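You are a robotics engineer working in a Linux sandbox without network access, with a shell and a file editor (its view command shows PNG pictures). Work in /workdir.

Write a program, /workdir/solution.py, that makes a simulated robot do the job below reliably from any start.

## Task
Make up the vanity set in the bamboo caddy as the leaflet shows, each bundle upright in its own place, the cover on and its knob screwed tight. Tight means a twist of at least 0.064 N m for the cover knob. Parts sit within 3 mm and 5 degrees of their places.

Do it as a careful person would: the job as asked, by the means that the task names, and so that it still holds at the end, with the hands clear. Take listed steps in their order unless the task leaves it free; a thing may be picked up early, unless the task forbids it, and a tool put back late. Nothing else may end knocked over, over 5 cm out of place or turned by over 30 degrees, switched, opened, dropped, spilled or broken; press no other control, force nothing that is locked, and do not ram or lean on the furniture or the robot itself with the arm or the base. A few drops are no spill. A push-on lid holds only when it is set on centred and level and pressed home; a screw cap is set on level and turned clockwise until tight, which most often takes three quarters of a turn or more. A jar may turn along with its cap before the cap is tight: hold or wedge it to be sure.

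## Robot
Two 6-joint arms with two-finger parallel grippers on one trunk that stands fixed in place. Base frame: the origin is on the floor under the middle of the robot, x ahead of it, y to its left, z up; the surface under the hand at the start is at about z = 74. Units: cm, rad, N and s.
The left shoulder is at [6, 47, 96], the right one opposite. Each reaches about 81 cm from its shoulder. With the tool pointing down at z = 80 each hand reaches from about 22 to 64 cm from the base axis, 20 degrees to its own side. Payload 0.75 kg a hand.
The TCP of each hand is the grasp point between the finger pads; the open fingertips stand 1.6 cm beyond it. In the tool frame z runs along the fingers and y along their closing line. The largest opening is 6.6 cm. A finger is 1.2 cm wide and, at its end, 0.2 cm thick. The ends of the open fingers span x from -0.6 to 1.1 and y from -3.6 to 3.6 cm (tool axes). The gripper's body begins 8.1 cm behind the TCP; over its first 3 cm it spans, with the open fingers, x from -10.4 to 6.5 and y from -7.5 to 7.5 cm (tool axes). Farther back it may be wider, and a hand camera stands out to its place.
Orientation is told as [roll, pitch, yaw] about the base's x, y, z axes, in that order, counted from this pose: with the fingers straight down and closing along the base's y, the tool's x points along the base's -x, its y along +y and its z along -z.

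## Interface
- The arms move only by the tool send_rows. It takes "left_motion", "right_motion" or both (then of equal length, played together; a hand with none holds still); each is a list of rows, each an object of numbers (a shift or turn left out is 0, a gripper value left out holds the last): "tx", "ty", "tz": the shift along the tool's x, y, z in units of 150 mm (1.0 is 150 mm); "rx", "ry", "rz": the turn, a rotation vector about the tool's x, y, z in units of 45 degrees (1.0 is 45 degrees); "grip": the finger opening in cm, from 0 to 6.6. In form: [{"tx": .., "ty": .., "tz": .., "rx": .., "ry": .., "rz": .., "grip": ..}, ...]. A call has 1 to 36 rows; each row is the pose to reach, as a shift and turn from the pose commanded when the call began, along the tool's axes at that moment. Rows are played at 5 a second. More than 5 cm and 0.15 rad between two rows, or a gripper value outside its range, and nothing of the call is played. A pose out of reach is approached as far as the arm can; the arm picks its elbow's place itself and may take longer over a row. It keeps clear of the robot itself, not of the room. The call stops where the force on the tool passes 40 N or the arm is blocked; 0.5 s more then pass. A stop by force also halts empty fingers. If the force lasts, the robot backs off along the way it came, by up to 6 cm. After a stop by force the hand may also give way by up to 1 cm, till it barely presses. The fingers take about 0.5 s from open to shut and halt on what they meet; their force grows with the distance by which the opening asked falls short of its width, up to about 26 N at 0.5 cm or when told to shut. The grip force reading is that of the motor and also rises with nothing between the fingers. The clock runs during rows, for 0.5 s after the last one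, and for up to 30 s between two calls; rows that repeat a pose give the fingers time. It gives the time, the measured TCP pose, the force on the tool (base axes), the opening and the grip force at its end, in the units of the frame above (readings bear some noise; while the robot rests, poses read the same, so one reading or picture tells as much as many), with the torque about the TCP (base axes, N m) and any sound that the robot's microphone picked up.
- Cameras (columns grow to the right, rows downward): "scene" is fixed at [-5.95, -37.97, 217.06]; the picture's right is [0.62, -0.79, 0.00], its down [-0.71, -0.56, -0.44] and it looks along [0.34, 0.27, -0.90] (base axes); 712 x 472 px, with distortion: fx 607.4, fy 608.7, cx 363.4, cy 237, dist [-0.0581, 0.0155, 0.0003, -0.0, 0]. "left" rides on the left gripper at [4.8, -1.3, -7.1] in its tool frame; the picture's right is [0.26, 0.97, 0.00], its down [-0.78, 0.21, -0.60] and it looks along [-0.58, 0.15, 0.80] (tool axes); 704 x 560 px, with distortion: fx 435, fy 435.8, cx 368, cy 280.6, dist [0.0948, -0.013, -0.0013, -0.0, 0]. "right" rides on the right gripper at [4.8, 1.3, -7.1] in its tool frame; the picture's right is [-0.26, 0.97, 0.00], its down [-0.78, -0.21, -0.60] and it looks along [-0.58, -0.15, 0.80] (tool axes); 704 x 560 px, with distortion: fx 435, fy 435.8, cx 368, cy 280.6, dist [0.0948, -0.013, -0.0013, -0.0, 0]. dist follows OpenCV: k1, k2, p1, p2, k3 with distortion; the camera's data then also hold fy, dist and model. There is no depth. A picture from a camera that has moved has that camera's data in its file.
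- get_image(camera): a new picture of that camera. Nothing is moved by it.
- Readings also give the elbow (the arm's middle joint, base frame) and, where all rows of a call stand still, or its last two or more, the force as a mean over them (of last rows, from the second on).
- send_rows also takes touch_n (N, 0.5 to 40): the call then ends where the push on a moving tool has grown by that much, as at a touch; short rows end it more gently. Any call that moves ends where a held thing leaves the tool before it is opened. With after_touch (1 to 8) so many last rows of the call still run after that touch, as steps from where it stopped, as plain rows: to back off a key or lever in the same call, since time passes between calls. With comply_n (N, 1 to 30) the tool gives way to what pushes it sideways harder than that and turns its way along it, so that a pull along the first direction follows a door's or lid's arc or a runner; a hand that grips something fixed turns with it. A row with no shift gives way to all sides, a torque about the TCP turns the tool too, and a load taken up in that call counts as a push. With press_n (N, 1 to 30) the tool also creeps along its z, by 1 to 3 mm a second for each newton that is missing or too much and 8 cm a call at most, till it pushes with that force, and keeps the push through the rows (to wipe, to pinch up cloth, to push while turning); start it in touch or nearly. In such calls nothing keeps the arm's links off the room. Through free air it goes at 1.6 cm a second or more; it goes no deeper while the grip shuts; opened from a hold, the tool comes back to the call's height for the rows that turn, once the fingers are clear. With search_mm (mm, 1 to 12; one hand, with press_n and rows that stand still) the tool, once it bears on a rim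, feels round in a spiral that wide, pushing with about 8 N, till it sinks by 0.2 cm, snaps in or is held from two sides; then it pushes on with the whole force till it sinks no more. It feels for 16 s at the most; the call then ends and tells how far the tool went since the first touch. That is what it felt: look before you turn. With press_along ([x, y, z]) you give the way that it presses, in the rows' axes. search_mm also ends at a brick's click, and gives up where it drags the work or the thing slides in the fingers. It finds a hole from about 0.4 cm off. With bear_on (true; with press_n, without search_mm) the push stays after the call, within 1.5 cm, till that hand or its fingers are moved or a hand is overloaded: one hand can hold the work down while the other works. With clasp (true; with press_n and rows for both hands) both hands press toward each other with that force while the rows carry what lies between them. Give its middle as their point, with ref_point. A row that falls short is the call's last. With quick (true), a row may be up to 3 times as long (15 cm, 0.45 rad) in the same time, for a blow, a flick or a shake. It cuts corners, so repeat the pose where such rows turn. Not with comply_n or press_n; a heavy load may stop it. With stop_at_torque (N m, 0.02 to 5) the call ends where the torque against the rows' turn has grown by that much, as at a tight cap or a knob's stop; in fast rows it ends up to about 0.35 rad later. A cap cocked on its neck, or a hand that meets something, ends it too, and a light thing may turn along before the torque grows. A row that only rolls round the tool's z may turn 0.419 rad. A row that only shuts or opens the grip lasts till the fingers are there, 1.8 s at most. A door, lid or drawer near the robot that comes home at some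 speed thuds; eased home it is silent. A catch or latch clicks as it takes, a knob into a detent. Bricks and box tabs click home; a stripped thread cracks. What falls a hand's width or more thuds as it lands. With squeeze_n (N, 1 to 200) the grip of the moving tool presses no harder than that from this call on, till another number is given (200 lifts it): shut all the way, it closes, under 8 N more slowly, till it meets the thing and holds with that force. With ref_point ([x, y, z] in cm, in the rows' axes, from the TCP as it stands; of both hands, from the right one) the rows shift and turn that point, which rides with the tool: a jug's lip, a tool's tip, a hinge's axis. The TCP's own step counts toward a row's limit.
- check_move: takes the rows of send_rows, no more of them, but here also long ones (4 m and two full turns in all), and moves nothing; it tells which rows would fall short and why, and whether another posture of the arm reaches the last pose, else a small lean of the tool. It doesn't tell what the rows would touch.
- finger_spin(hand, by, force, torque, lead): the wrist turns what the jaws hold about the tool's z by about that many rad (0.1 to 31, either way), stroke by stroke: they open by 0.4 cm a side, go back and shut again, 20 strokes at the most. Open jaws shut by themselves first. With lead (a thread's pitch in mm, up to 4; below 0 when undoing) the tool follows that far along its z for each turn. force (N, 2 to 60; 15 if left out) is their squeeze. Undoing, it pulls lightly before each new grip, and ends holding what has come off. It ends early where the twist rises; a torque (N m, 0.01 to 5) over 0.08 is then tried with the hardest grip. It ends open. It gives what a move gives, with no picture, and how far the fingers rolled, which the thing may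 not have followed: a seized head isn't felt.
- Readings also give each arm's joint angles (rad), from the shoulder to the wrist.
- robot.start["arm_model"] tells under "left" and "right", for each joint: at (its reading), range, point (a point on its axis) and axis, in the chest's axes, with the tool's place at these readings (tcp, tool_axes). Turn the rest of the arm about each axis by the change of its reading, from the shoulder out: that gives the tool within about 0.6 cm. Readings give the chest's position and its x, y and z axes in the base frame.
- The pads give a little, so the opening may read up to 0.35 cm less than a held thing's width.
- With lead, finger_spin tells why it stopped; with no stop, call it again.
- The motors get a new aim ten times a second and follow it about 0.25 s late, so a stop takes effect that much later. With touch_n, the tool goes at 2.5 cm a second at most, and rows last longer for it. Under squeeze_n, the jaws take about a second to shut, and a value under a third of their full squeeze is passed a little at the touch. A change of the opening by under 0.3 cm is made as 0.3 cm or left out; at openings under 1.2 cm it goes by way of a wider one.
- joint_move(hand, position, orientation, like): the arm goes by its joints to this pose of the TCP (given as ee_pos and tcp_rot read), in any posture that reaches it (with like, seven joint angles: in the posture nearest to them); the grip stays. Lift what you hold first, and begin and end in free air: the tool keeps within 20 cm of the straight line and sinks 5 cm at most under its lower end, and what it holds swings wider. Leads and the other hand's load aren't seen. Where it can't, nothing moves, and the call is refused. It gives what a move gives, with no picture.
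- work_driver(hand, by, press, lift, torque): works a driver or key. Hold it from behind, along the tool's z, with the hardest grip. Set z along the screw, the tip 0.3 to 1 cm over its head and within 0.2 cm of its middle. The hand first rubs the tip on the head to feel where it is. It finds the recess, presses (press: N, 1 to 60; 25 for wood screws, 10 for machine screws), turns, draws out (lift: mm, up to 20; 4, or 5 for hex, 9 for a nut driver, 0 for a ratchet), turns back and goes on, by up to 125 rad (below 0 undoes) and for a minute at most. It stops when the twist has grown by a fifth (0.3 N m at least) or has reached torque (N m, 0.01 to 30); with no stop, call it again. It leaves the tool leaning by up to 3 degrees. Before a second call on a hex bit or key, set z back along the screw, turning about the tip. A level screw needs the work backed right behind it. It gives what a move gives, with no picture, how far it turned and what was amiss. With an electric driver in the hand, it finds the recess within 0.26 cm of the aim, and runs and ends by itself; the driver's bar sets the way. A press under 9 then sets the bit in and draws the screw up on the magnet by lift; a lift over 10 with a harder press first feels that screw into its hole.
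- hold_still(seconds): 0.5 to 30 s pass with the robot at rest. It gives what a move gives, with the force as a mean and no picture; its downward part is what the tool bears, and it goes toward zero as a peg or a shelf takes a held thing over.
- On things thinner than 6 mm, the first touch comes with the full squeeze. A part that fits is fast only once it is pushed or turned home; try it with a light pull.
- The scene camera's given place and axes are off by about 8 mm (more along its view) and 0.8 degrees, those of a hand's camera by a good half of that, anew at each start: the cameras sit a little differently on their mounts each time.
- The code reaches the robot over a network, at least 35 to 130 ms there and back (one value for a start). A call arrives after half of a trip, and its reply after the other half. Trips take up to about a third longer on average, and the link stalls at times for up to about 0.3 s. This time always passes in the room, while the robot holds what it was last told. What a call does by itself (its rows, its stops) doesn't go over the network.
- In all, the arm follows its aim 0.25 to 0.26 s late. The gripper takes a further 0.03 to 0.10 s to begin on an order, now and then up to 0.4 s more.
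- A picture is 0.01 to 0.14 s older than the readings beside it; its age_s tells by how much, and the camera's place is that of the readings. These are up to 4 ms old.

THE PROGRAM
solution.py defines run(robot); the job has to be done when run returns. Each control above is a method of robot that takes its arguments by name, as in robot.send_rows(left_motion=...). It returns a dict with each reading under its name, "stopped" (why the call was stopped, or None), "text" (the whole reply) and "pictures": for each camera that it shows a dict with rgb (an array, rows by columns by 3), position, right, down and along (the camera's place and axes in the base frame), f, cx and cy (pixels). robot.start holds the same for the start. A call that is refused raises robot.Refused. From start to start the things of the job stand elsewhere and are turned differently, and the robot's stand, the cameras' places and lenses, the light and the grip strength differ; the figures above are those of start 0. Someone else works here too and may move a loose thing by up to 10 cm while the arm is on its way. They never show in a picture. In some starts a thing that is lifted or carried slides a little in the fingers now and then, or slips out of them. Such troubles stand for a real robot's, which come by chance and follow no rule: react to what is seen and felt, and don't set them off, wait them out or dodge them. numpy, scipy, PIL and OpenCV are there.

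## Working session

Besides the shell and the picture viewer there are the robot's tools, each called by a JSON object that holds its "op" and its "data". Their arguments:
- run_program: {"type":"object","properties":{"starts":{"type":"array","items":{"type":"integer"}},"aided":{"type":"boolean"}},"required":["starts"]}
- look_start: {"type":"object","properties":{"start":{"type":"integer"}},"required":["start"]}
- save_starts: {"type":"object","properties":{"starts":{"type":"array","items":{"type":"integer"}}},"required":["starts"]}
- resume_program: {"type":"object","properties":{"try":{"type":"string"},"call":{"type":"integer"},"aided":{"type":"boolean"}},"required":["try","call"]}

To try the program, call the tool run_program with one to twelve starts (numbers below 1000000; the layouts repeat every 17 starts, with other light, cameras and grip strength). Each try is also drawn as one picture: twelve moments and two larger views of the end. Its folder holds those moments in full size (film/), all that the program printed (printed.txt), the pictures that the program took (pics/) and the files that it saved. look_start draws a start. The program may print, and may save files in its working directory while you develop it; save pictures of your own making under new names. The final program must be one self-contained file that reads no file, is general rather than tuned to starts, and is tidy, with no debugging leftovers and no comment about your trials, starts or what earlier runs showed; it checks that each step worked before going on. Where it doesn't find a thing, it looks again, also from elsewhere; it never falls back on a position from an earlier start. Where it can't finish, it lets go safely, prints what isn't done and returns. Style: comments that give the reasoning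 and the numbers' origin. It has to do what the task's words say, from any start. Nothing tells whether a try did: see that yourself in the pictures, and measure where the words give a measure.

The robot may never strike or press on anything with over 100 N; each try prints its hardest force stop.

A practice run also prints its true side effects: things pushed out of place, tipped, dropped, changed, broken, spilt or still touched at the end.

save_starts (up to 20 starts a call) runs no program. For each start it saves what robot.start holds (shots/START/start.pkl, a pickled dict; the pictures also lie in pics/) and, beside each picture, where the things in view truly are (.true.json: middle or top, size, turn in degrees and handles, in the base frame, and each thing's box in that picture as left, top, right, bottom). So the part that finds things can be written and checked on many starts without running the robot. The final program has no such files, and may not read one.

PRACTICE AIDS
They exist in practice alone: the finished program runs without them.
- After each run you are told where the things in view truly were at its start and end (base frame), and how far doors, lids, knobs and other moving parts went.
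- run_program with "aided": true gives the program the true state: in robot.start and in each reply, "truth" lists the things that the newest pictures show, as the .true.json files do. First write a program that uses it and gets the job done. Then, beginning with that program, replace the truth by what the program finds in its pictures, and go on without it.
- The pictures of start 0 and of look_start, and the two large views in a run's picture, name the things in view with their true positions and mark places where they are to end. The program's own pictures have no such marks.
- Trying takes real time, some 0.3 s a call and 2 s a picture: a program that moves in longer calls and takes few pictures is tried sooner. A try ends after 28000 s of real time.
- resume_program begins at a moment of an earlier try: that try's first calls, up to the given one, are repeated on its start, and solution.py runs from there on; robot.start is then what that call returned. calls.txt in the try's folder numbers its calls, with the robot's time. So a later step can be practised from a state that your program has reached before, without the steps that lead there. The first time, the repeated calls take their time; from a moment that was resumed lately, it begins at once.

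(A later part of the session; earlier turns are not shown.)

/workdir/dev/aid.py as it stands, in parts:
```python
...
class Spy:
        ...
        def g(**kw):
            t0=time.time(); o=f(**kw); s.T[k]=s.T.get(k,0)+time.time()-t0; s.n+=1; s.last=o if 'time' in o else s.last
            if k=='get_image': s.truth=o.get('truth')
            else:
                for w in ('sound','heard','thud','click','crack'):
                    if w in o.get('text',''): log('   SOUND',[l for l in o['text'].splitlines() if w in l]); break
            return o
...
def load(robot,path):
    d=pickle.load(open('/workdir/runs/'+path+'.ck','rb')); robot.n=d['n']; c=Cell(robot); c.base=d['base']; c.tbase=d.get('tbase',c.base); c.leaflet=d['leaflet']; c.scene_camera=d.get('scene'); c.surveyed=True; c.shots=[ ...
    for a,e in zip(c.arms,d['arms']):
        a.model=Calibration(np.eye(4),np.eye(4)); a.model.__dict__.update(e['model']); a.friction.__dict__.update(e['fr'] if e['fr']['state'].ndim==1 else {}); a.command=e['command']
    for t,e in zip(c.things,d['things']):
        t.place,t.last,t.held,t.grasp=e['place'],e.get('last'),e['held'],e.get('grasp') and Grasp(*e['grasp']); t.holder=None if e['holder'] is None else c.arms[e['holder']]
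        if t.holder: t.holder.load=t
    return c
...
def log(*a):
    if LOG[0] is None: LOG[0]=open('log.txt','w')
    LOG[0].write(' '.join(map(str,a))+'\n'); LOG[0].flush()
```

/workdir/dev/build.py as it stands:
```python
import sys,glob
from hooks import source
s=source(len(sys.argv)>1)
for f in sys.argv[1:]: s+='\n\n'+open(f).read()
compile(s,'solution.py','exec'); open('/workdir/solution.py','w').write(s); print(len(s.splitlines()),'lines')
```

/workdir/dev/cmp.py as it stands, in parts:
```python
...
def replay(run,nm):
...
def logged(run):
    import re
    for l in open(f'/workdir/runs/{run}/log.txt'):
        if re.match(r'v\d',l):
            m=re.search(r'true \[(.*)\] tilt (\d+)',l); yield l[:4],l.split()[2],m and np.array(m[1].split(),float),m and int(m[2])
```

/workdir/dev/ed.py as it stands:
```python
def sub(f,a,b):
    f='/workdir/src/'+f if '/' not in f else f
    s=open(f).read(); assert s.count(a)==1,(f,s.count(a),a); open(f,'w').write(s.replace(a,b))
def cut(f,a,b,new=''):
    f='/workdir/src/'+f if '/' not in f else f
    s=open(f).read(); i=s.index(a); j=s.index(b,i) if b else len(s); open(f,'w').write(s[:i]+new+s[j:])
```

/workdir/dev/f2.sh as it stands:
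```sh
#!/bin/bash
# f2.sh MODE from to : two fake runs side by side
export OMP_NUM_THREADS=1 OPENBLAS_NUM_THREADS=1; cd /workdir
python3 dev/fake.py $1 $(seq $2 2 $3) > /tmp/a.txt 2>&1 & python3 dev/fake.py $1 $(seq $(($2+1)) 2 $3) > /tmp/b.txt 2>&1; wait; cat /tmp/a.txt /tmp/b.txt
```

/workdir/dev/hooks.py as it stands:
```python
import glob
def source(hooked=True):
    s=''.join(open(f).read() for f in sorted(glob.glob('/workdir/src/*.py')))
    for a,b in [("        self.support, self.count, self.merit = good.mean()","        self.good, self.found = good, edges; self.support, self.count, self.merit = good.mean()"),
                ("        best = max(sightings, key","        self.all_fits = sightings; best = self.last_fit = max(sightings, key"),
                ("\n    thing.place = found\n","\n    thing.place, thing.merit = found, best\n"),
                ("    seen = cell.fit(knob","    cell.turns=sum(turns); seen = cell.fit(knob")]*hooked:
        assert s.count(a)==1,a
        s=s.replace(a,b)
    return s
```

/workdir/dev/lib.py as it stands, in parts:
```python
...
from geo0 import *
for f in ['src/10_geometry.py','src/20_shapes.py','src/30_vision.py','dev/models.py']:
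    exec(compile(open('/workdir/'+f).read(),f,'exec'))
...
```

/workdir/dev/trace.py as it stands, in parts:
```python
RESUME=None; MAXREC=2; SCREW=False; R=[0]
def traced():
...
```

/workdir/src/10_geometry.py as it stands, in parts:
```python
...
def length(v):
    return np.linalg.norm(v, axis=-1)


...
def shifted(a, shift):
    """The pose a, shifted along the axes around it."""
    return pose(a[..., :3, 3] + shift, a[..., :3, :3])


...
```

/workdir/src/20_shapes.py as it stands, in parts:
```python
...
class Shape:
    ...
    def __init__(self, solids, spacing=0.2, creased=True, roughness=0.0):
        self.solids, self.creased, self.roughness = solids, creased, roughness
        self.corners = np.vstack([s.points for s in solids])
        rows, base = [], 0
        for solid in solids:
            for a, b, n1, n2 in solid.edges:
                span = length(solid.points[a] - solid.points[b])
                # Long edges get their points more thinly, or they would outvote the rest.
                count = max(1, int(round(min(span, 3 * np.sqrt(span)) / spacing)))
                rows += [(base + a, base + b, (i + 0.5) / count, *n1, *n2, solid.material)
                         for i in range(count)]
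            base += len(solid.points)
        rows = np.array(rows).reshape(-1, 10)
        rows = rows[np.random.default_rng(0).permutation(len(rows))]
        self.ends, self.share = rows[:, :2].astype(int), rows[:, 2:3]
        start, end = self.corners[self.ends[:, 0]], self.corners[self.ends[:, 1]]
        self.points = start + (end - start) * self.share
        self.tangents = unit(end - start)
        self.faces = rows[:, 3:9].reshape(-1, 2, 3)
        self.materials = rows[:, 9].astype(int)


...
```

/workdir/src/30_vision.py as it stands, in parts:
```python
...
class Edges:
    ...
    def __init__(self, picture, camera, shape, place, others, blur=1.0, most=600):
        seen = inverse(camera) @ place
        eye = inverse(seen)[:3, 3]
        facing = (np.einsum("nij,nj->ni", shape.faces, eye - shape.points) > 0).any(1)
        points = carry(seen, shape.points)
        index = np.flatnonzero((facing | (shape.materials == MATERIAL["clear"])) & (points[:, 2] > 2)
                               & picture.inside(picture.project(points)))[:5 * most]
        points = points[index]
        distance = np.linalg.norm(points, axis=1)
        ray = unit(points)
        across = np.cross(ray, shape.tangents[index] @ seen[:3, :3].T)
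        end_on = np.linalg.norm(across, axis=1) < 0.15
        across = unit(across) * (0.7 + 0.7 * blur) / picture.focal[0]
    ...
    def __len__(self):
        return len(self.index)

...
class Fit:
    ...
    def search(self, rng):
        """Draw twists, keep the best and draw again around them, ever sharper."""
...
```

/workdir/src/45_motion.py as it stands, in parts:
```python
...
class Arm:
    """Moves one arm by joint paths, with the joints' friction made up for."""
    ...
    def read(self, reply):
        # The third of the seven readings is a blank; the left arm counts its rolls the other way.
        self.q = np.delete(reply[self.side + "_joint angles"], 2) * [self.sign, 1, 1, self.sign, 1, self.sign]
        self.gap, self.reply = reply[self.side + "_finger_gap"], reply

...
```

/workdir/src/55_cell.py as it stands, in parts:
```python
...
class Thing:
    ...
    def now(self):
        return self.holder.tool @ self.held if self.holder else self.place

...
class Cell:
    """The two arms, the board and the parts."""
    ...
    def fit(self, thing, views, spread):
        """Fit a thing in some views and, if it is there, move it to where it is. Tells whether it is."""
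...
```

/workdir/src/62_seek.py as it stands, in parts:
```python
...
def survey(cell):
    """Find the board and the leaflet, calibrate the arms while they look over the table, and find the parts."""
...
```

```bash
cd /workdir && time dev/f2.sh m 0 33 | sed 's/the \([a-z ]*\) is not where it was/NW/' | cut -c1-420
```

```text
0 knob->[-16.7   0.8   1.3] z1 | NW; OK  [700s 12s]
2 knob->[ 11.8 -12.4   1.3] z1 | NW; OK  [767s 7s]
4 cover->[1.8 8.4 2.9] z1 | NW; OK  [684s 6s]
6 black->[-19.2  -3.2   3.8] z1 | NW; OK  [726s 7s]
8 cover->[34.3  9.   2. ] z1 | NW; OK  [789s 9s]
10 cover->[ 3.1 10.1  2.9] z1 | NW; OK  [721s 6s]
12 cover->[-8.2 11.   2.9] z1 | NW; OK  [831s 9s]
14 pink ->[-25.7  -6.1   3.8] z1 | NW; OK  [741s 14s]
16 black->[-12.9  -4.1   3.8] z1 | NW; OK  [729s 23s]
18 knob->[14.5 -6.1  1.3] z1 | NW; OK  [785s 8s]
20 knob->[20.3 -6.6  1.3] z1 | NW; OK  [647s 5s]
22 cover->[-9.1  8.6  2.9] z1 | NW; OK  [643s 5s]
24 pad s->[10.9 23.3  2.6] z1 | NW; OK  [656s 5s]
26 knob->[ 6.  -6.5  1.3] z1 | NW; OK  [793s 8s]
28 cover->[-11.    8.4   2.9] z1 | NW; OK  [650s 5s]
30 pink ->[-13.7  -5.4   3.8] z1 | NW; OK  [643s 5s]
32 knob->[23.1 -1.4  1.3] z1 | NW; OK  [634s 5s]
1 black->[  2.3 -10.2   3.8] z1 | NW; OK  [803s 7s]
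3 knob->[  7.5 -11.1   1.3] z1 | NW; OK  [645s 5s]
5 cover->[-2.4  9.5  2.9] z1 | NW; OK  [643s 5s]
7 knob->[30.2 -0.7  0.4] z1 | NW; OK  [662s 5s]
9 black->[-24.9  -6.3   3.8] z1 | NW; OK  [790s 8s]
11 pink ->[-18.3   3.7   3.8] z1 | NW; OK  [625s 4s]
13 knob->[-9.2 -5.9  1.3] z1 | NW; OK  [652s 5s]
15 knob->[19.  -5.8  1.3] z1 | NW; OK  [635s 4s]
17 cover->[2.3 8.5 2.9] z1 | NW; OK  [720s 13s]
19 black->[-14.1  -6.5   3.8] z1 | NW; OK  [764s 7s]
21 pad s->[-12.1   6.2   3.4] z1 | NW; OK  [746s 8s]
23 pink ->[-40.3  -2.4   0.9] z0 | NW; OK  [725s 7s]
25 black->[ 13.3 -10.    3.8] z1 | NW; OK  [777s 9s]
27 pink ->[-38.5  -9.1   0.9] z0 | NW; OK  [704s 7s]
29 knob->[-15.4 -17.9   0.4] z1 | NW; OK  [801s 9s]
31 black->[-13.8  -1.6   3.8] z1 | NW; OK  [746s 15s]
33 knob->[ 22.9 -19.7   0.4] z-1 | NW; OK  [740s 29s]
real	2m28.393s
user	4m45.315s
sys	0m0.325s
```

```bash
cd /workdir && time dev/f2.sh s 0 33 | sed 's/the \([a-z ]*\) has slipped out/SL/' | cut -c1-420
```

```text
0 cover->[ 1.4 -7.6  2.9] z1 | SL; OK  [749s 14s]
2 cover->[-2.6  9.7  2.9] z1 | SL; OK  [767s 8s]
4 cover->[10.5 -9.1  2.9] z1 | SL; OK  [711s 7s]
6 pad s->[ 5.5 20.7  0.9] z0 | SL; no arm can bring the pad stack to its place x6; Not done: pad stack, black bundle, cover, knob.  [342s 7s]
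8 cover->[22.3  6.7  2.9] z1 | SL; OK  [806s 9s]
10 cover->[-2.5 -8.3  2.9] z1 | SL; OK {'finger@put:cover': -1.6, 'finger@recover:': -1.0} [735s 6s]
12 black->[ 2.3 -5.7  3.8] z1 | SL; OK  [811s 9s]
14 right->[ 3.5 -6.2  0.2] z0 | SL; no arm can bring the right divider to its place x6; Not done: right divider, pink bundle, pad stack, black bundle, cover, knob.  [233s 9s]
16 pad s->[ 2.1 -5.8  3.4] z1 | SL; OK  [758s 22s]
18 knob->[ 5.2 -4.5  1.3] z1 | SL; no clear way for the left arm; OK  [836s 9s]
20 knob->[15.3 -9.5  1.4] z0 | SL; OK  [665s 9s]
22 cover->[0.8 9.6 2.9] z1 | SL; OK  [659s 5s]
24 pink ->[-5.5 -9.4  1.8] z0 | SL; OK  [718s 7s]
26 knob->[ 1.9 -4.4  1.3] z-1 | SL; no clear way for the right arm; OK  [860s 21s]
28 black->[ 5.3 -5.9  3.8] z1 | SL; OK  [662s 4s]
30 left ->[10.7  7.7  0.2] z0 | SL; no arm can bring the left divider to its place x6; Not done: left divider, right divider, pink bundle, pad stack, black bundle, cover, knob.  [164s 2s]
32 knob->[18.6 -1.4  1.4] z0 | SL; OK  [665s 5s]
1 pad s->[-21.9  19.8   2.6] z1 | SL; OK  [751s 8s]
3 cover->[-0.5 12.4  2.9] z1 | SL; OK  [682s 5s]
5 black->[ 8.2 -6.3  1.8] z0 | SL; OK  [662s 5s]
7 knob->[18.2  4.8  1.3] z-1 | SL; no arm can bring the knob to its place x6; Not done: knob.  [467s 45s]
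9 pink ->[-4.6 -7.1  1.8] z0 | SL; OK  [814s 8s]
11 left ->[11.3  7.9  0.2] z0 | SL; no arm can bring the left divider to its place x6; Not done: left divider, right divider, pink bundle, pad stack, black bundle, cover, knob.  [165s 6s]
13 knob->[-1.  -4.8  1.3] z-1 | SL; no clear way for the left arm; no arm can bring the knob to its place x6; Not done: knob. {'finger@put:knob': -0.5, 'load@put:knob': -0.9} [510s 41s]
15 knob->[ 4.3 -5.2  1.3] z-1 | SL; no clear way for the right arm; no arm can bring the knob to its place x6; Not done: knob. {'finger@put:knob': -0.5, 'load@put:knob': -0.9} [501s 32s]
17 cover->[-2.  -8.5  2.9] z1 | SL; OK  [744s 12s]
19 black->[-2.6 -5.2  3.8] z1 | SL; OK  [781s 7s]
21 pink ->[-10.8  -0.4   3.8] z1 | SL; OK  [713s 6s]
23 left ->[-3.6 -7.2  0.2] z0 | SL; no arm can bring the left divider to its place x6; Not done: left divider, right divider, pink bundle, pad stack, black bundle, cover, knob.  [153s 4s]
25 pad s->[-33.5   9.3   0.9] z0 | SL; OK  [779s 10s]
27 left ->[-4.6 -6.   0.2] z0 | SL; no arm can bring the left divider to its place x6; Not done: left divider, right divider, pink bundle, pad stack, black bundle, cover, knob.  [168s 7s]
29 knob->[-15.7 -12.1   1.3] z1 | SL; OK  [809s 9s]
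31 pad s->[-3.1 -5.1  3.4] z1 | SL; OK  [716s 14s]
33 knob->[ 14.1 -19.5   0.4] z1 | SL; OK  [711s 20s]
real	4m0.138s
user	6m31.831s
sys	0m0.482s
```

```bash
cd /workdir && export OMP_NUM_THREADS=1 OPENBLAS_NUM_THREADS=1 && sed -i 's/MAXREC=2/MAXREC=3/' dev/trace.py && cat > dev/lint.py <<'E'
"""Undefined globals and unused top-level names in the built source."""
import sys,dis,builtins,re; sys.path.insert(0,'/workdir/dev')
from hooks import source
s=source(False); code=compile(s,'s','exec'); G={}; exec(code,G)
def walk(c):
    for i in dis.get_instructions(c):
        if i.opname=='LOAD_GLOBAL' and i.argval not in G and not hasattr(builtins,i.argval): print('undefined',i.argval,c.co_name)
    for k in c.co_consts:
        if hasattr(k,'co_code'): walk(k)
walk(code)
for n in set(G)|set(re.findall(r'def (\w+)',s))|set(re.findall(r'self\.(\w+)',s)):
    if len(re.findall(r'\b'+n+r'\b',s))==1 and not n.startswith('__') and n!='run': print('unused',n)
print('long',[i+1 for i,l in enumerate(s.splitlines()) if len(l)>120].__len__())
E
python3 dev/lint.py; python3 - <<'E'
import sys; sys.path.insert(0,'/workdir/dev')
import cmp
from cmp import *
# survey's first steps on the stored start pictures
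st=pickle.load(open('/workdir/shots/3/start.pkl','rb'))
class R:
    start=st
    def get_image(s,camera): return st
c=Cell(R()); Arm.follow=lambda *a,**k:None; Cell.park=lambda *a:None
try: survey(c)
except Trouble as e: print(e)
print(c.surveyed,c.leaflet is not None,[t.place is not None for t in c.things])
E
python3 dev/build.py dev/aid.py dev/trace.py
```

```text
long 10
True True [True, True, True, True, True, True, True]
2337 lines
```

{"op": "run_program", "data": {"starts": [21,33,34,36], "aided": true}}

```text
start 21: the program ran to its end; ended at 657 s after 333 calls; force stops 0; side effects: none; picture: runs/029_start21/film.png
truly, at the start (base frame, cm): divider middle [49.6, -22.0, 78.5], turned -94.0 degrees; divider middle [49.1, -27.9, 78.5], turned -94.0 degrees; pink swab bundle middle [43.6, 16.3, 78.6], turned 67.0 degrees; blue banded pad stack middle [57.1, 8.2, 78.3], turned 138.0 degrees; black swab bundle middle [32.2, -13.0, 78.6], turned -31.0 degrees; clear cover middle [60.6, -7.3, 78.3], turned -75.0 degrees; cover knob middle [34.3, -2.3, 76.2], turned -131.0 degrees; bamboo caddy middle [45.7, -6.6, 76.9], turned -94.0 degrees; vanity set kitting board middle [46.7, -6.7, 75.2], turned -94.0 degrees
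truly, at the end (base frame, cm): divider middle [45.8, -4.2, 78.8], turned -94.0 degrees; divider middle [45.6, -9.1, 78.8], turned 86.0 degrees; pink swab bundle middle [46.0, -1.8, 79.2], turned -28.0 degrees; blue banded pad stack middle [45.6, -6.7, 78.9], turned 83.0 degrees; black swab bundle middle [45.3, -11.6, 79.2], turned -33.0 degrees; clear cover middle [45.7, -6.6, 81.5], turned -94.0 degrees; cover knob middle [45.7, -6.6, 85.8], turned -28.0 degrees; bamboo caddy middle [45.7, -6.6, 76.9], turned -94.0 degrees; vanity set kitting board middle [46.6, -6.7, 75.2], turned -94.0 degrees; vanity set leaflet middle [80.8, -1.0, 87.3], turned -87.0 degrees
ABORT
calls 333 robot 656s real 1020s cpu 70 {'send_rows': 822, 'get_image': 101}

start 33: the program ran to its end; ended at 661 s after 333 calls; force stops 0; side effects: none; picture: runs/029_start33/film.png
truly, at the start (base frame, cm): divider middle [47.7, -15.9, 78.5], turned -88.0 degrees; divider middle [47.9, -21.9, 78.5], turned -88.0 degrees; pink swab bundle middle [45.4, 13.4, 78.6], turned 73.0 degrees; blue banded pad stack middle [55.4, 13.3, 78.3], turned -99.0 degrees; black swab bundle middle [31.8, 15.0, 78.6], turned -109.0 degrees; clear cover middle [58.0, -5.9, 78.3], turned -82.0 degrees; cover knob middle [23.8, -17.0, 75.3], turned 61.0 degrees; bamboo caddy middle [42.2, -1.1, 76.9], turned -88.0 degrees; vanity set kitting board middle [43.2, -1.0, 75.2], turned -88.0 degrees; vanity set leaflet middle [77.6, 10.8, 87.3], turned -77.0 degrees
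truly, at the end (base frame, cm): divider middle [42.2, 1.4, 78.8], turned -88.0 degrees; divider middle [42.3, -3.6, 78.8], turned -88.0 degrees; pink swab bundle middle [42.0, 4.0, 79.2], turned 115.0 degrees; blue banded pad stack middle [42.2, -1.0, 78.9], turned -137.0 degrees; black swab bundle middle [42.4, -5.9, 79.2], turned -83.0 degrees; clear cover middle [42.3, -1.1, 81.5], turned -88.0 degrees; cover knob middle [42.3, -1.1, 85.8], turned -162.0 degrees; bamboo caddy middle [42.2, -1.1, 76.9], turned -88.0 degrees; vanity set kitting board middle [43.2, -1.0, 75.2], turned -88.0 degrees; vanity set leaflet middle [77.6, 10.8, 87.3], turned -77.0 degrees
ABORT
calls 333 robot 661s real 1031s cpu 86 {'send_rows': 822, 'get_image': 95}

start 34: the program ran to its end; ended at 635 s after 329 calls; force stops 0; side effects: none; picture: runs/029_start34/film.png
truly, at the start (base frame, cm): divider middle [47.9, -21.4, 78.5], turned -95.0 degrees; divider middle [47.4, -27.4, 78.5], turned -95.0 degrees; pink swab bundle middle [46.9, 18.6, 78.6], turned 121.0 degrees; blue banded pad stack middle [62.0, -24.7, 76.3], turned 83.0 degrees; black swab bundle middle [35.3, -15.1, 78.6], turned -142.0 degrees; clear cover middle [58.0, -9.7, 78.3], turned 70.0 degrees; cover knob middle [41.5, 9.9, 76.2], turned -27.0 degrees; bamboo caddy middle [44.3, -6.1, 76.9], turned -95.0 degrees; vanity set kitting board middle [45.3, -6.1, 75.2], turned -95.0 degrees
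truly, at the end (base frame, cm): divider middle [44.5, -3.5, 78.8], turned -95.0 degrees; divider middle [44.1, -8.5, 78.8], turned 86.0 degrees; pink swab bundle middle [44.8, -1.2, 79.2], turned 128.0 degrees; blue banded pad stack middle [44.3, -6.1, 78.9], turned 162.0 degrees; black swab bundle middle [43.8, -11.0, 79.2], turned -179.0 degrees; clear cover middle [44.3, -6.1, 81.5], turned 85.0 degrees; cover knob middle [44.3, -6.1, 85.8], turned 27.0 degrees; bamboo caddy middle [44.3, -6.1, 76.9], turned -95.0 degrees; vanity set kitting board middle [45.3, -6.1, 75.2], turned -95.0 degrees; vanity set leaflet middle [78.9, -6.4, 87.3], turned -101.0 degrees
the pad stack is not where it was
ABORT
calls 329 robot 635s real 990s cpu 78 {'send_rows': 792, 'get_image': 98}

start 36: the program ran to its end; ended at 674 s after 369 calls; force stops 0; side effects: none; picture: runs/029_start36/film.png
truly, at the start (base frame, cm): divider middle [58.0, -19.6, 78.5], turned -84.0 degrees; divider middle [58.6, -25.6, 78.5], turned -84.0 degrees; pink swab bundle middle [38.8, 0.9, 78.6], turned -151.0 degrees; blue banded pad stack middle [58.5, 13.4, 78.3], turned 99.0 degrees; black swab bundle middle [41.1, 12.7, 78.6], turned -176.0 degrees; clear cover middle [62.1, -0.2, 78.3], turned 76.0 degrees; cover knob middle [41.3, -13.0, 76.2], turned -64.0 degrees; bamboo caddy middle [51.5, -5.2, 76.9], turned -84.0 degrees; vanity set kitting board middle [52.5, -5.1, 75.2], turned -84.0 degrees
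truly, at the end (base frame, cm): divider middle [51.7, -7.6, 78.8], turned -84.0 degrees; divider middle [51.2, -2.6, 78.8], turned -84.0 degrees; pink swab bundle middle [51.1, -0.2, 79.2], turned 143.0 degrees; blue banded pad stack middle [51.5, -5.3, 78.9], turned 14.0 degrees; black swab bundle middle [51.8, -10.0, 79.2], turned -154.0 degrees; clear cover middle [62.1, -0.2, 78.3], turned 76.0 degrees; cover knob middle [41.3, -13.0, 76.2], turned -64.0 degrees; bamboo caddy middle [51.5, -5.1, 76.9], turned -84.0 degrees; vanity set kitting board middle [52.5, -5.1, 75.2], turned -84.0 degrees; vanity set leaflet middle [87.7, 1.3, 87.3], turned -81.0 degrees
the pad stack is not where it was
the black bundle is not where it was
the black bundle is not where it was
the black bundle is not where it was
ABORT
calls 369 robot 674s real 1062s cpu 80 {'send_rows': 862, 'get_image': 97}
```

```bash
cd /workdir && cat > dev/lg.sh <<'E'
#!/bin/bash
# brief log of a run
grep -v '^     #' /workdir/runs/$1/log.txt | grep -v '== \(advance\|plan\|put\|locate\)' | sed 's/ \+/ /g; s/\[ /[/g; s/ \]/]/g'
E
chmod +x dev/lg.sh; dev/lg.sh 029_start34 | grep -B4 -A8 '!!' | cut -c1-170; echo; dev/lg.sh 029_start36 | grep -B4 -A4 '!!' | cut -c1-170
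```

```text
 -> right 7.8 w3.7 11d 0d stop [18. -3. 1.82] tilt(57.3,0.0) yaw 0.0
== take pad stack #157 t302
v021 #160 pad s ok0 B0.9 T431/0.42 d0.11/0 [17.12 19.36 1.38] tilt(-0.4,56.2) yaw -89.7 | true [16.99 19.25 1.4] tilt 81 yaw 178
v022 #162 pad s MISS0 B0.9 T471/0.39 d0.01/0 [17.12 19.36 1.38] tilt(-0.4,56.2) yaw -89.7 | true [16.99 19.25 1.4] tilt 81 yaw 178
!! the pad stack is not where it was
== recover #162 t320
== seek pad stack #164 t325
 -> 0.47 [17.1 19.25 1.38] tilt(0.2,56.4) yaw 89.8
 -> right 8.0 w3.7 10u 0u stop [18. -3. 1.82] tilt(57.3,-0.0) yaw 0.0
== take pad stack #175 t349
v023 #177 pad s ok1 B0.8 T446/0.48 d0.03/1 [17.07 19.26 1.38] tilt(-0.3,56.4) yaw -89.7 | true [16.99 19.25 1.4] tilt 81 yaw 178
v024 #179 pad s ok0 B0.7 T469/0.46 d0.02/0 [17.06 19.27 1.37] tilt(0.0,56.4) yaw 90.0 | true [16.99 19.25 1.4] tilt 81 yaw 178
 -> right 7.1 w3.7 10u 0d stop [18. -3. 1.82] tilt(57.3,-0.0) yaw 0.0
--
v052 #320 knob ok2 B0.8 T194/0.64 B0.8 T115/0.84 d0.02/0 [-0.03 0.01 11.63] tilt(0.5,0.0) yaw 45.1 | true [-0.1 -0.01 11.5] tilt 0 yaw 124
v053 #324 knob ok0 B0.8 T121/0.82 B0.8 T195/0.57 d0.05/1 [0.06 -0.13 10.95] tilt(-0.4,0.2) yaw 45.2 | true [0.01 -0.1 10.9] tilt 0 yaw 122
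== let_go knob #325 t630
v054 #329 knob ok0 B0.8 T153/0.82 B0.8 T195/0.90 d0.08/0 [-0.02 -0.05 10.93] tilt(0.1,0.3) yaw 45.1 | true [-0. 0. 10.9] tilt 0 yaw 122
!! ABORT
!! calls 329 robot 635s real 990s cpu 78 {'send_rows': 792, 'get_image': 98}

v020 #143 pink ok0 B0.8 T175/0.73 B0.7 T187/0.67 d0.11/0 [-5.04 0.08 4.41] tilt(-0.0,0.2) yaw 15.1 | true [-5.01 0.12 4.3] tilt 0 yaw 227
 -> left 4.2 w3.7 38d 38d goal
== take pad stack #143 t285
v021 #146 pad s MISS0 B0.9 T143/0.00 d0.00/0 [-17.82 8.88 3.45] tilt(0.0,-0.0) yaw 15.5 | true [-24.73 12.45 3.4] tilt 0 yaw 174
!! the pad stack is not where it was
== recover #146 t293
== seek pad stack #148 t298
 -> 0.51 [-24.75 12.38 3.45] tilt(0.0,0.0) yaw -42.1
 -> left 4.2 w3.7 38d 38d goal
--
v045 #307 black ok1 B0.9 T133/0.58 B0.8 T122/0.47 d0.21/1 [4.83 -0.11 4.33] tilt(-0.2,-0.9) yaw -15.2 | true [4.82 -0.1 4.3] tilt 0 yaw -69
 -> right 0.4 w3.7 20u 20u goal
== take black bundle #307 t550
v046 #310 black MISS0 B0.8 T107/0.39 d0.03/0 [4.83 -0.11 4.33] tilt(-0.2,-0.9) yaw -15.2 | true [4.82 -0.1 4.3] tilt 0 yaw -69
!! the black bundle is not where it was
== recover #310 t557
== seek black bundle #312 t562
 -> 0.35 [4.8 -0.17 4.35] tilt(0.0,0.0) yaw 0.0
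 -> right 0.4 w3.7 20u 20u goal
--
v052 #352 black ok2 B0.9 T112/0.45 B0.8 T127/0.66 d0.21/1 [4.92 -0.2 4.33] tilt(-0.6,-0.6) yaw -15.8 | true [4.81 -0.2 4.3] tilt 0 yaw -70
 -> right 0.4 w3.7 20u 20u goal
== take black bundle #352 t636
v053 #355 black MISS0 B0.8 T105/0.40 d0.02/0 [4.92 -0.2 4.33] tilt(-0.6,-0.6) yaw -15.8 | true [4.81 -0.2 4.3] tilt 0 yaw -70
!! the black bundle is not where it was
== recover #355 t642
== seek black bundle #357 t647
 -> 0.36 [4.89 -0.29 4.35] tilt(0.0,0.0) yaw 0.0
 -> right 0.4 w3.7 20u 20u goal
== take black bundle #367 t666
v054 #369 black MISS0 B0.8 T107/0.39 d0.05/0 [4.89 -0.29 4.35] tilt(0.0,0.0) yaw -15.0 | true [4.81 -0.2 4.3] tilt 0 yaw -70
!! the black bundle is not where it was
!! ABORT
!! calls 369 robot 674s real 1062s cpu 80 {'send_rows': 862, 'get_image': 97}
```

```bash
cd /workdir && python3 - <<'E'
import cv2,numpy as np
a=[cv2.imread(f'runs/{n}.jpg') for n in ('029_start34/v022a','029_start36/v046a')]
cv2.imwrite('/tmp/s.png',np.hstack(a))
E
awk '/^v043/,/^v045/' runs/029_start36/log.txt | sed 's/ \+/ /g' | cut -c1-170; for r in 21 33 34 36; do dev/lg.sh 029_start$r | grep -A3 'let_go\|inspect' | grep '^v' | grep 'pink\|pad\|black' | grep 'B.* B' | sed "s/ B0.[0-9]//g; s/ tilt.*| / | /; s/ tilt.*//; s/^/$r /"; done
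```

```text
v043 #298 black ok0 B0.8 T179/0.73 B0.6 T88/0.48 d0.02/1 [ 5.01 -0.1 8.41] tilt(-0.4,0.0) yaw -15.3 | true [ 5.01 -0.12 8.4 ] tilt 1 yaw -69
 #299 r n10 q2 1.12 lag[ 6 -3 -11 -6 7 3] F[-0. 0. 2.] M0.02 gap 3.54 [4.98 0.02 4.96] tilt(-0.1,-0.2) yaw -14.8 
v044 #301 black ok0 B0.8 T97/0.65 B0.7 T85/0.58 d0.07/1 [5.02 0.02 5.03] tilt(-1.0,-0.6) yaw -14.4 | true [ 4.93 -0.01 5. ] tilt 1 yaw -69
 #302 r n5 q2 1.12 lag[ 4 -1 -11 -2 5 0] F[1. 0. 1.] M-0.01 gap 3.54 [4.98 0.06 4.49] tilt(0.1,-0.2) yaw -14.8 
 #303 r n3 q2 1.12 lag[ 4 -1 -11 2 2 -7] F[-1. -1. 2.] M0.05 gap 3.54 [5. 0.02 4.48] tilt(0.1,-0.0) yaw -14.9 
== let_go black bundle #303 t546
 #304 r n3 q2 1.12 lag[ 4 4 -11 2 11 -5] F[-3. -2. 0.] M0.03 gap 5.64 [ 4.99 -0.23 5.68] 
 #305 r n13 q2 1.16 lag[ 7 28 -12 -2 4 0] F[ 4. 2. -2.] M0.0 gap 5.64 [ 7.65 -0.7 12.57] 
v045 #307 black ok1 B0.9 T133/0.58 B0.8 T122/0.47 d0.21/1 [ 4.83 -0.11 4.33] tilt(-0.2,-0.9) yaw -15.2 | true [ 4.82 -0.1 4.3 ] tilt 0 yaw -69
21 v020 #148 pink ok1 T144/0.64 T204/0.67 d0.07/1 [-4.9 -0.05 4.39] | true [-4.81 -0.04 4.3]
21 v025 #171 pad s ok2 T208/0.88 T165/0.84 d0.11/1 [0.16 -7.29 3.37] | true [0.21 -7.3 3.4]
21 v031 #210 pad s ok0 T69/0.80 T106/0.80 d0.15/1 [0.07 -0.05 3.97] | true [0.11 -0.09 4.]
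21 v037 #245 black ok0 T173/0.57 T254/0.48 d0.07/1 [4.94 -0.02 4.33] | true [5.02 -0.05 4.3]
21 v038 #251 pink ok0 T116/0.70 T176/0.67 d0.03/1 [-4.92 -0.08 4.4] | true [-4.81 -0.04 4.3]
21 v039 #251 pad s ok0 T108/0.78 T102/0.84 d0.02/1 [0.06 -0.06 3.95] | true [0.11 -0.09 4.]
21 v040 #251 black ok0 T185/0.47 T104/0.83 d0.03/0 [4.93 -0.04 4.32] | true [5.02 -0.05 4.3]
33 v020 #149 pink ok0 T170/0.66 T102/0.47 d0.08/1 [-5.07 -0.06 4.38] | true [-5.1 -0.02 4.3]
33 v026 #184 pad s ok0 T113/0.76 T86/0.91 d0.17/1 [-0.11 -0.04 3.96] | true [-0.1 0. 4.]
33 v032 #218 black ok2 T201/0.61 T160/0.64 d0.13/0 [4.87 0.03 4.31] | true [4.8 0.03 4.3]
33 v033 #224 pink ok0 T93/0.66 T233/0.56 d0.05/1 [-5.07 -0.01 4.4] | true [-5.1 -0.02 4.3]
33 v034 #224 pad s ok0 T77/0.91 T97/0.82 d0.02/1 [-0.1 -0.04 3.93] | true [-0.1 0. 4.]
33 v035 #224 black ok0 T183/0.56 T157/0.51 d0.02/0 [4.88 0.04 4.33] | true [4.8 0.03 4.3]
34 v020 #157 pink ok0 T122/0.60 T221/0.62 d0.13/1 [-4.9 0.05 4.39] | true [-4.92 0.07 4.3]
34 v027 #196 pad s ok0 T280/0.62 T456/0.55 d0.04/0 [18.01 -3. 1.85] | true [17.93 -3.05 1.9]
34 v033 #233 pad s ok2 T68/1.00 T85/0.66 d0.11/3 [-0.04 0.02 3.99] | true [-0. 0. 4.]
34 v039 #262 black ok1 T135/0.68 T256/0.54 d0.11/1 [4.92 -0.04 4.37] | true [4.92 -0.07 4.3]
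34 v040 #268 pink ok0 T94/0.70 T174/0.65 d0.03/1 [-4.89 0.04 4.42] | true [-4.92 0.07 4.3]
34 v041 #268 pad s ok0 T91/0.95 T128/0.75 d0.02/1 [-0.03 0.02 3.97] | true [-0. 0. 4.]
34 v042 #268 black ok0 T159/0.52 T115/0.78 d0.03/0 [4.94 -0.04 4.35] | true [4.92 -0.07 4.3]
36 v020 #143 pink ok0 T175/0.73 T187/0.67 d0.11/0 [-5.04 0.08 4.41] | true [-5.01 0.12 4.3]
36 v027 #202 pad s ok0 T92/0.83 T75/0.93 d0.21/1 [0.14 0.19 3.97] | true [0.12 0.19 4.]
36 v033 #246 pad s ok2 T79/0.96 T80/0.94 d0.22/2 [0.15 -0.03 3.95] | true [0.1 -0.01 4.]
36 v039 #279 black ok1 T147/0.65 T234/0.65 d0.25/1 [4.81 -0.14 4.31] | true [4.82 -0.1 4.3]
36 v045 #307 black ok1 T133/0.58 T122/0.47 d0.21/1 [4.83 -0.11 4.33] | true [4.82 -0.1 4.3]
36 v052 #352 black ok2 T112/0.45 T127/0.66 d0.21/1 [4.92 -0.2 4.33] | true [4.81 -0.2 4.3]
```

View /tmp/s.png

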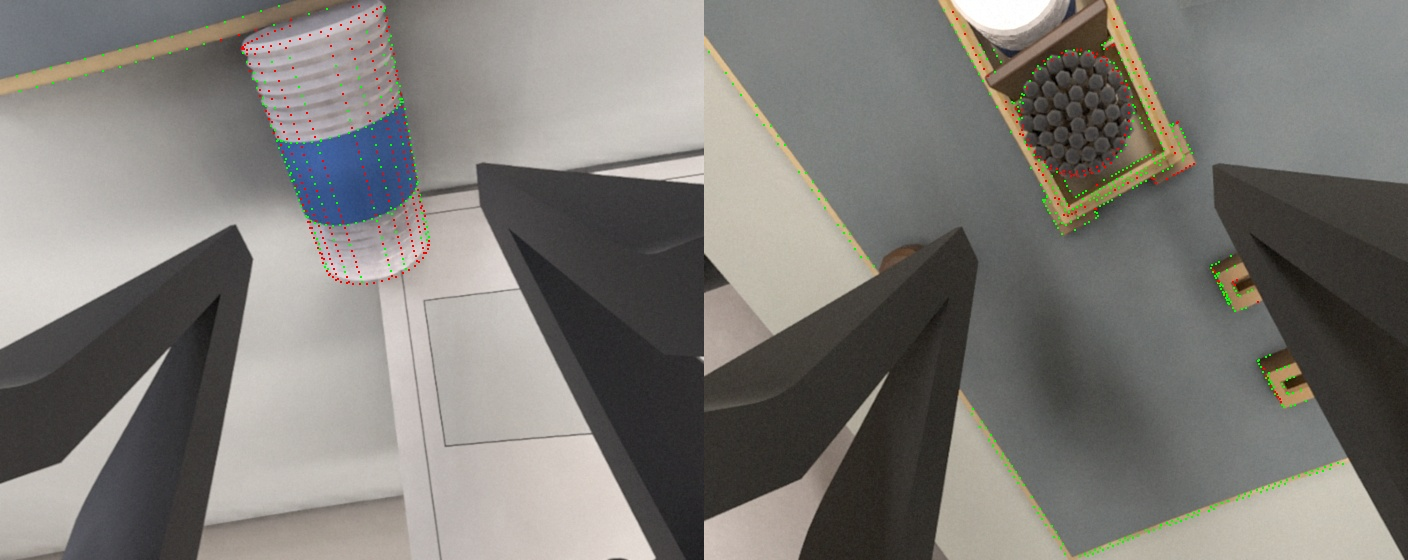

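```bash
cd /workdir && python3 - <<'E'
import re,glob,numpy as np
def lag(l): return np.array(re.search(r'lag\[(.*?)\]',l)[1].split(),int)
for f in sorted(glob.glob('runs/029*/log.txt')):
    L=open(f).read().splitlines()
    for i,l in enumerate(L):
        if l.startswith('== let_go') and ('bundle' in l or 'pad' in l) and L[i-1].startswith('   '):
            v=[x for x in L[i:i+6] if x[0]=='v'][0]
            n=0
            while L[i-1-n].startswith('    '): n+=1
            print(f[14:16],l.split()[2],n,lag(L[i-1]),'d',lag(L[i+1])-lag(L[i-1]),re.search(r'gap \S+ (.*) yaw',L[i-1])[1],re.search(r'\[.*?\]',v)[0])
E
```

```text
21 pink 11 [  6  -4 -10   3  10  -4] d [ 0  1  0  0 -2  0] [-4.9  -0.1   4.35] tilt(0.0,0.1) [-4.9  -0.05  4.39]
21 pad 7 [  4  22 -15  -2  10   2] d [ 0  0  3 -4 -8  0] [-0.05 -0.07  4.24] tilt(0.0,0.1) [ 0.07 -0.05  3.97]
21 black 6 [ 2  0 -6  1 13 -4] d [ 0  0  0 -1  0  0] [4.94 0.05 4.61] tilt(0.1,0.1) [ 4.94 -0.02  4.33]
33 pink 1 [-3  0 -9  2  1  0] d [0 0 0 2 5 0] [-5.02 -0.    4.33] tilt(-0.1,-0.1) [-5.07 -0.06  4.38]
33 pad 3 [  3  28 -19   4   9   4] d [-1  0  5  4 -5  0] [ 0.03 -0.04  4.06] tilt(0.1,-0.0) [-0.11 -0.04  3.96]
33 black 5 [  3  -2 -11  -5   6   3] d [ 0  0  3 -2 -4  0] [4.99 0.07 4.45] tilt(-0.0,-0.0) [4.87 0.03 4.31]
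34 pink 11 [ -4   0 -11   7   6  -8] d [0 0 0 0 2 0] [-4.99  0.13  4.38] tilt(-0.0,-0.2) [-4.9   0.05  4.39]
34 pad 5 [ -6  -6 -11 -10  -2  15] d [ 0  2  0 -3  3  0] [0.05 0.05 4.13] tilt(-0.2,0.0) [-0.04  0.02  3.99]
34 black 2 [ -5  26 -17  -4   8   5] d [2 0 0 0 1 0] [5.02 0.01 4.38] tilt(-0.1,0.1) [ 4.92 -0.04  4.37]
36 pink 1 [  6   3  -9 -10   7  14] d [ 0  0  0  4  7 -4] [-5.05 -0.    4.3 ] tilt(0.1,0.2) [-5.04  0.08  4.41]
36 pad 11 [ -4  32 -18  13  13 -16] d [  0   0   7 -16  -9  17] [-0.05  0.16  4.15] tilt(0.1,-0.1) [0.14 0.19 3.97]
36 pad 11 [  5   8 -20  -8  19   6] d [ 0  0  0  4 -4  0] [-0.04 -0.09  3.96] tilt(-0.1,0.2) [ 0.15 -0.03  3.95]
36 black 4 [ -5   0 -10   2   2   0] d [ 0  0  0 -3  0 -1] [ 5.02 -0.02  4.42] tilt(0.2,0.2) [ 4.81 -0.14  4.31]
36 black 2 [  4  -1 -11   2   2  -7] d [0 5 0 0 9 2] [5.   0.02 4.48] tilt(0.1,-0.0) [ 4.83 -0.11  4.33]
36 black 2 [  4   1 -13   0   9  -4] d [ 0  0  5  2 -5  0] [4.95 0.01 4.42] tilt(0.1,0.1) [ 4.92 -0.2   4.33]
```

```bash
cd /workdir && export OMP_NUM_THREADS=1 OPENBLAS_NUM_THREADS=1 && cat > dev/rp.py <<'E'
"""Replay logged fits: python3 dev/rp.py names runs...  gives support and error; also with the thing displaced by 3 cm"""
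import sys; sys.path.insert(0,'/workdir/dev')
from cmp import *
S={}
for run in sys.argv[2:]:
    for nm,name,true,tilt in logged(run):
        if name not in sys.argv[1]: continue
        row=[]
        for k in (0,1):
            c,t,V,prior=replay(run,nm)
            if k:
                if t.holder: row+=[0]; continue
                a=int(nm[1:])*2.4; t.place=shifted(t.place,3*np.array([np.cos(a),np.sin(a),0]))
            ok=c.fit(t,V,prior); f=c.last_fit; n=sum(g.count for g in f.fits); s=sum(g.count*g.support for g in f.fits)/max(n,30)
            row+=[s] if k else [s,length((t.now()[:3,3]-true)[:2])]
        S.setdefault(name,[]).append(row)
for k,v in S.items(): v=np.array(v); print(k,len(v),'low',np.sort(v[:,0])[:4],'err %.3f'%np.sqrt((v[:,1]**2).mean()),np.sort(v[:,1])[-3:],'false',np.sort(v[:,2])[-4:])
E
R="029_start21 029_start33 029_start34 029_start36"
(python3 dev/rp.py pink,pad,left $R & python3 dev/rp.py black,knob,right $R; wait)
PYTHONPATH=dev python3 - <<'E'
from ed import *
sub('30_vision.py','''        facing = (np.einsum("nij,nj->ni", shape.faces, eye - shape.points) > 0).any(1)
''','''        fronts = (np.einsum("nij,nj->ni", shape.faces, eye - shape.points) > 0).sum(1)
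        facing = (fronts == 1) | ((fronts == 2) & shape.sharp)
''')
sub('20_shapes.py','''        self.materials = rows''','''        self.sharp = self.faces.prod(1).sum(1) < 0.9  # the others only stand for a round face
        self.materials = rows''')
E
echo; (python3 dev/rp.py pink,pad,left $R & python3 dev/rp.py black,knob,right $R; wait)
```

```text
right 28 low [0.62 0.63 0.67 0.68] err 0.083 [0.12 0.16 0.16] false [0.08 0.08 0.14 0.22]
black 42 low [0.39 0.39 0.42 0.43] err 0.085 [0.15 0.16 0.17] false [0.2  0.21 0.21 0.25]
knob 23 low [0.49 0.5  0.51 0.51] err 0.069 [0.1  0.1  0.13] false [0.11 0.12 0.13 0.24]
left 28 low [0.32 0.64 0.66 0.66] err 0.094 [0.14 0.16 0.18] false [0.03 0.04 0.07 0.14]
pink 27 low [0.53 0.57 0.59 0.59] err 0.081 [0.12 0.15 0.15] false [0.16 0.19 0.21 0.27]
pad 46 low [0.   0.39 0.42 0.42] err 1.149 [0.17 0.17 7.77] false [0.14 0.15 0.16 0.18]

right 28 low [0.62 0.63 0.67 0.68] err 0.083 [0.12 0.16 0.16] false [0.08 0.08 0.14 0.22]
black 42 low [0.43 0.43 0.44 0.45] err 0.088 [0.16 0.16 0.18] false [0.19 0.21 0.21 0.22]
knob 23 low [0.5  0.54 0.57 0.58] err 0.067 [0.1  0.11 0.13] false [0.08 0.08 0.11 0.12]
left 28 low [0.32 0.64 0.66 0.66] err 0.094 [0.14 0.16 0.18] false [0.03 0.04 0.07 0.14]
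pink 27 low [0.57 0.6  0.62 0.62] err 0.079 [0.11 0.14 0.17] false [0.18 0.19 0.2  0.27]
pad 46 low [0.   0.53 0.53 0.54] err 1.149 [0.17 0.19 7.77] false [0.06 0.07 0.07 0.09]
```

```bash
cd /workdir && for r in 21 33 34 36; do dev/lg.sh 029_start$r | grep -B1 -A2 'left MISS' | sed "s/^/$r /" | cut -c1-170; dev/lg.sh 029_start$r | grep '^v' | grep ' d\(0.[4-9]\|[1-9]\)\| d0.../[1-9][0-9]' | sed "s/^/$r big /" | cut -c1-170;  done
```

```text
21 big v048 #288 cover ok0 B0.8 T163/0.80 B0.7 T122/0.87 S0.00 S0.62 d0.43/0 [0.06 -0.1 11.9] tilt(0.1,0.1) yaw -0.3 | true [0.11 -0.19 11.8] tilt 0 yaw 0
33 big v023 #165 pad s ok1 B0.8 T130/0.79 B0.8 T184/0.38 d0.45/2 [0.49 0.13 12.18] tilt(-1.2,-1.2) yaw 0.6 | true [0.6 0.08 12.4] tilt 1 yaw -46
33 big v040 #246 cover ok1 B0.7 T218/0.56 B0.8 T129/0.95 S0.63 S0.68 d0.41/1 [0.12 -10.23 2.87] tilt(-0.4,0.1) yaw -0.6 | true [0.04 -10.21 2.9] tilt 0 yaw 0
36 big v024 #171 pad s ok1 B0.8 T144/0.77 B0.9 T149/0.72 d0.91/1 [-0.14 0.03 11.34] tilt(1.2,0.0) yaw 14.8 | true [-0.19 0.12 11.3] tilt 1 yaw 94
36 big v026 #187 pad s ok2 B0.8 T75/0.67 B0.8 T68/0.84 d0.40/3 [-0. 0.2 4.4] tilt(1.4,0.4) yaw 17.7 | true [0.03 0.3 4.4] tilt 0 yaw 96
```

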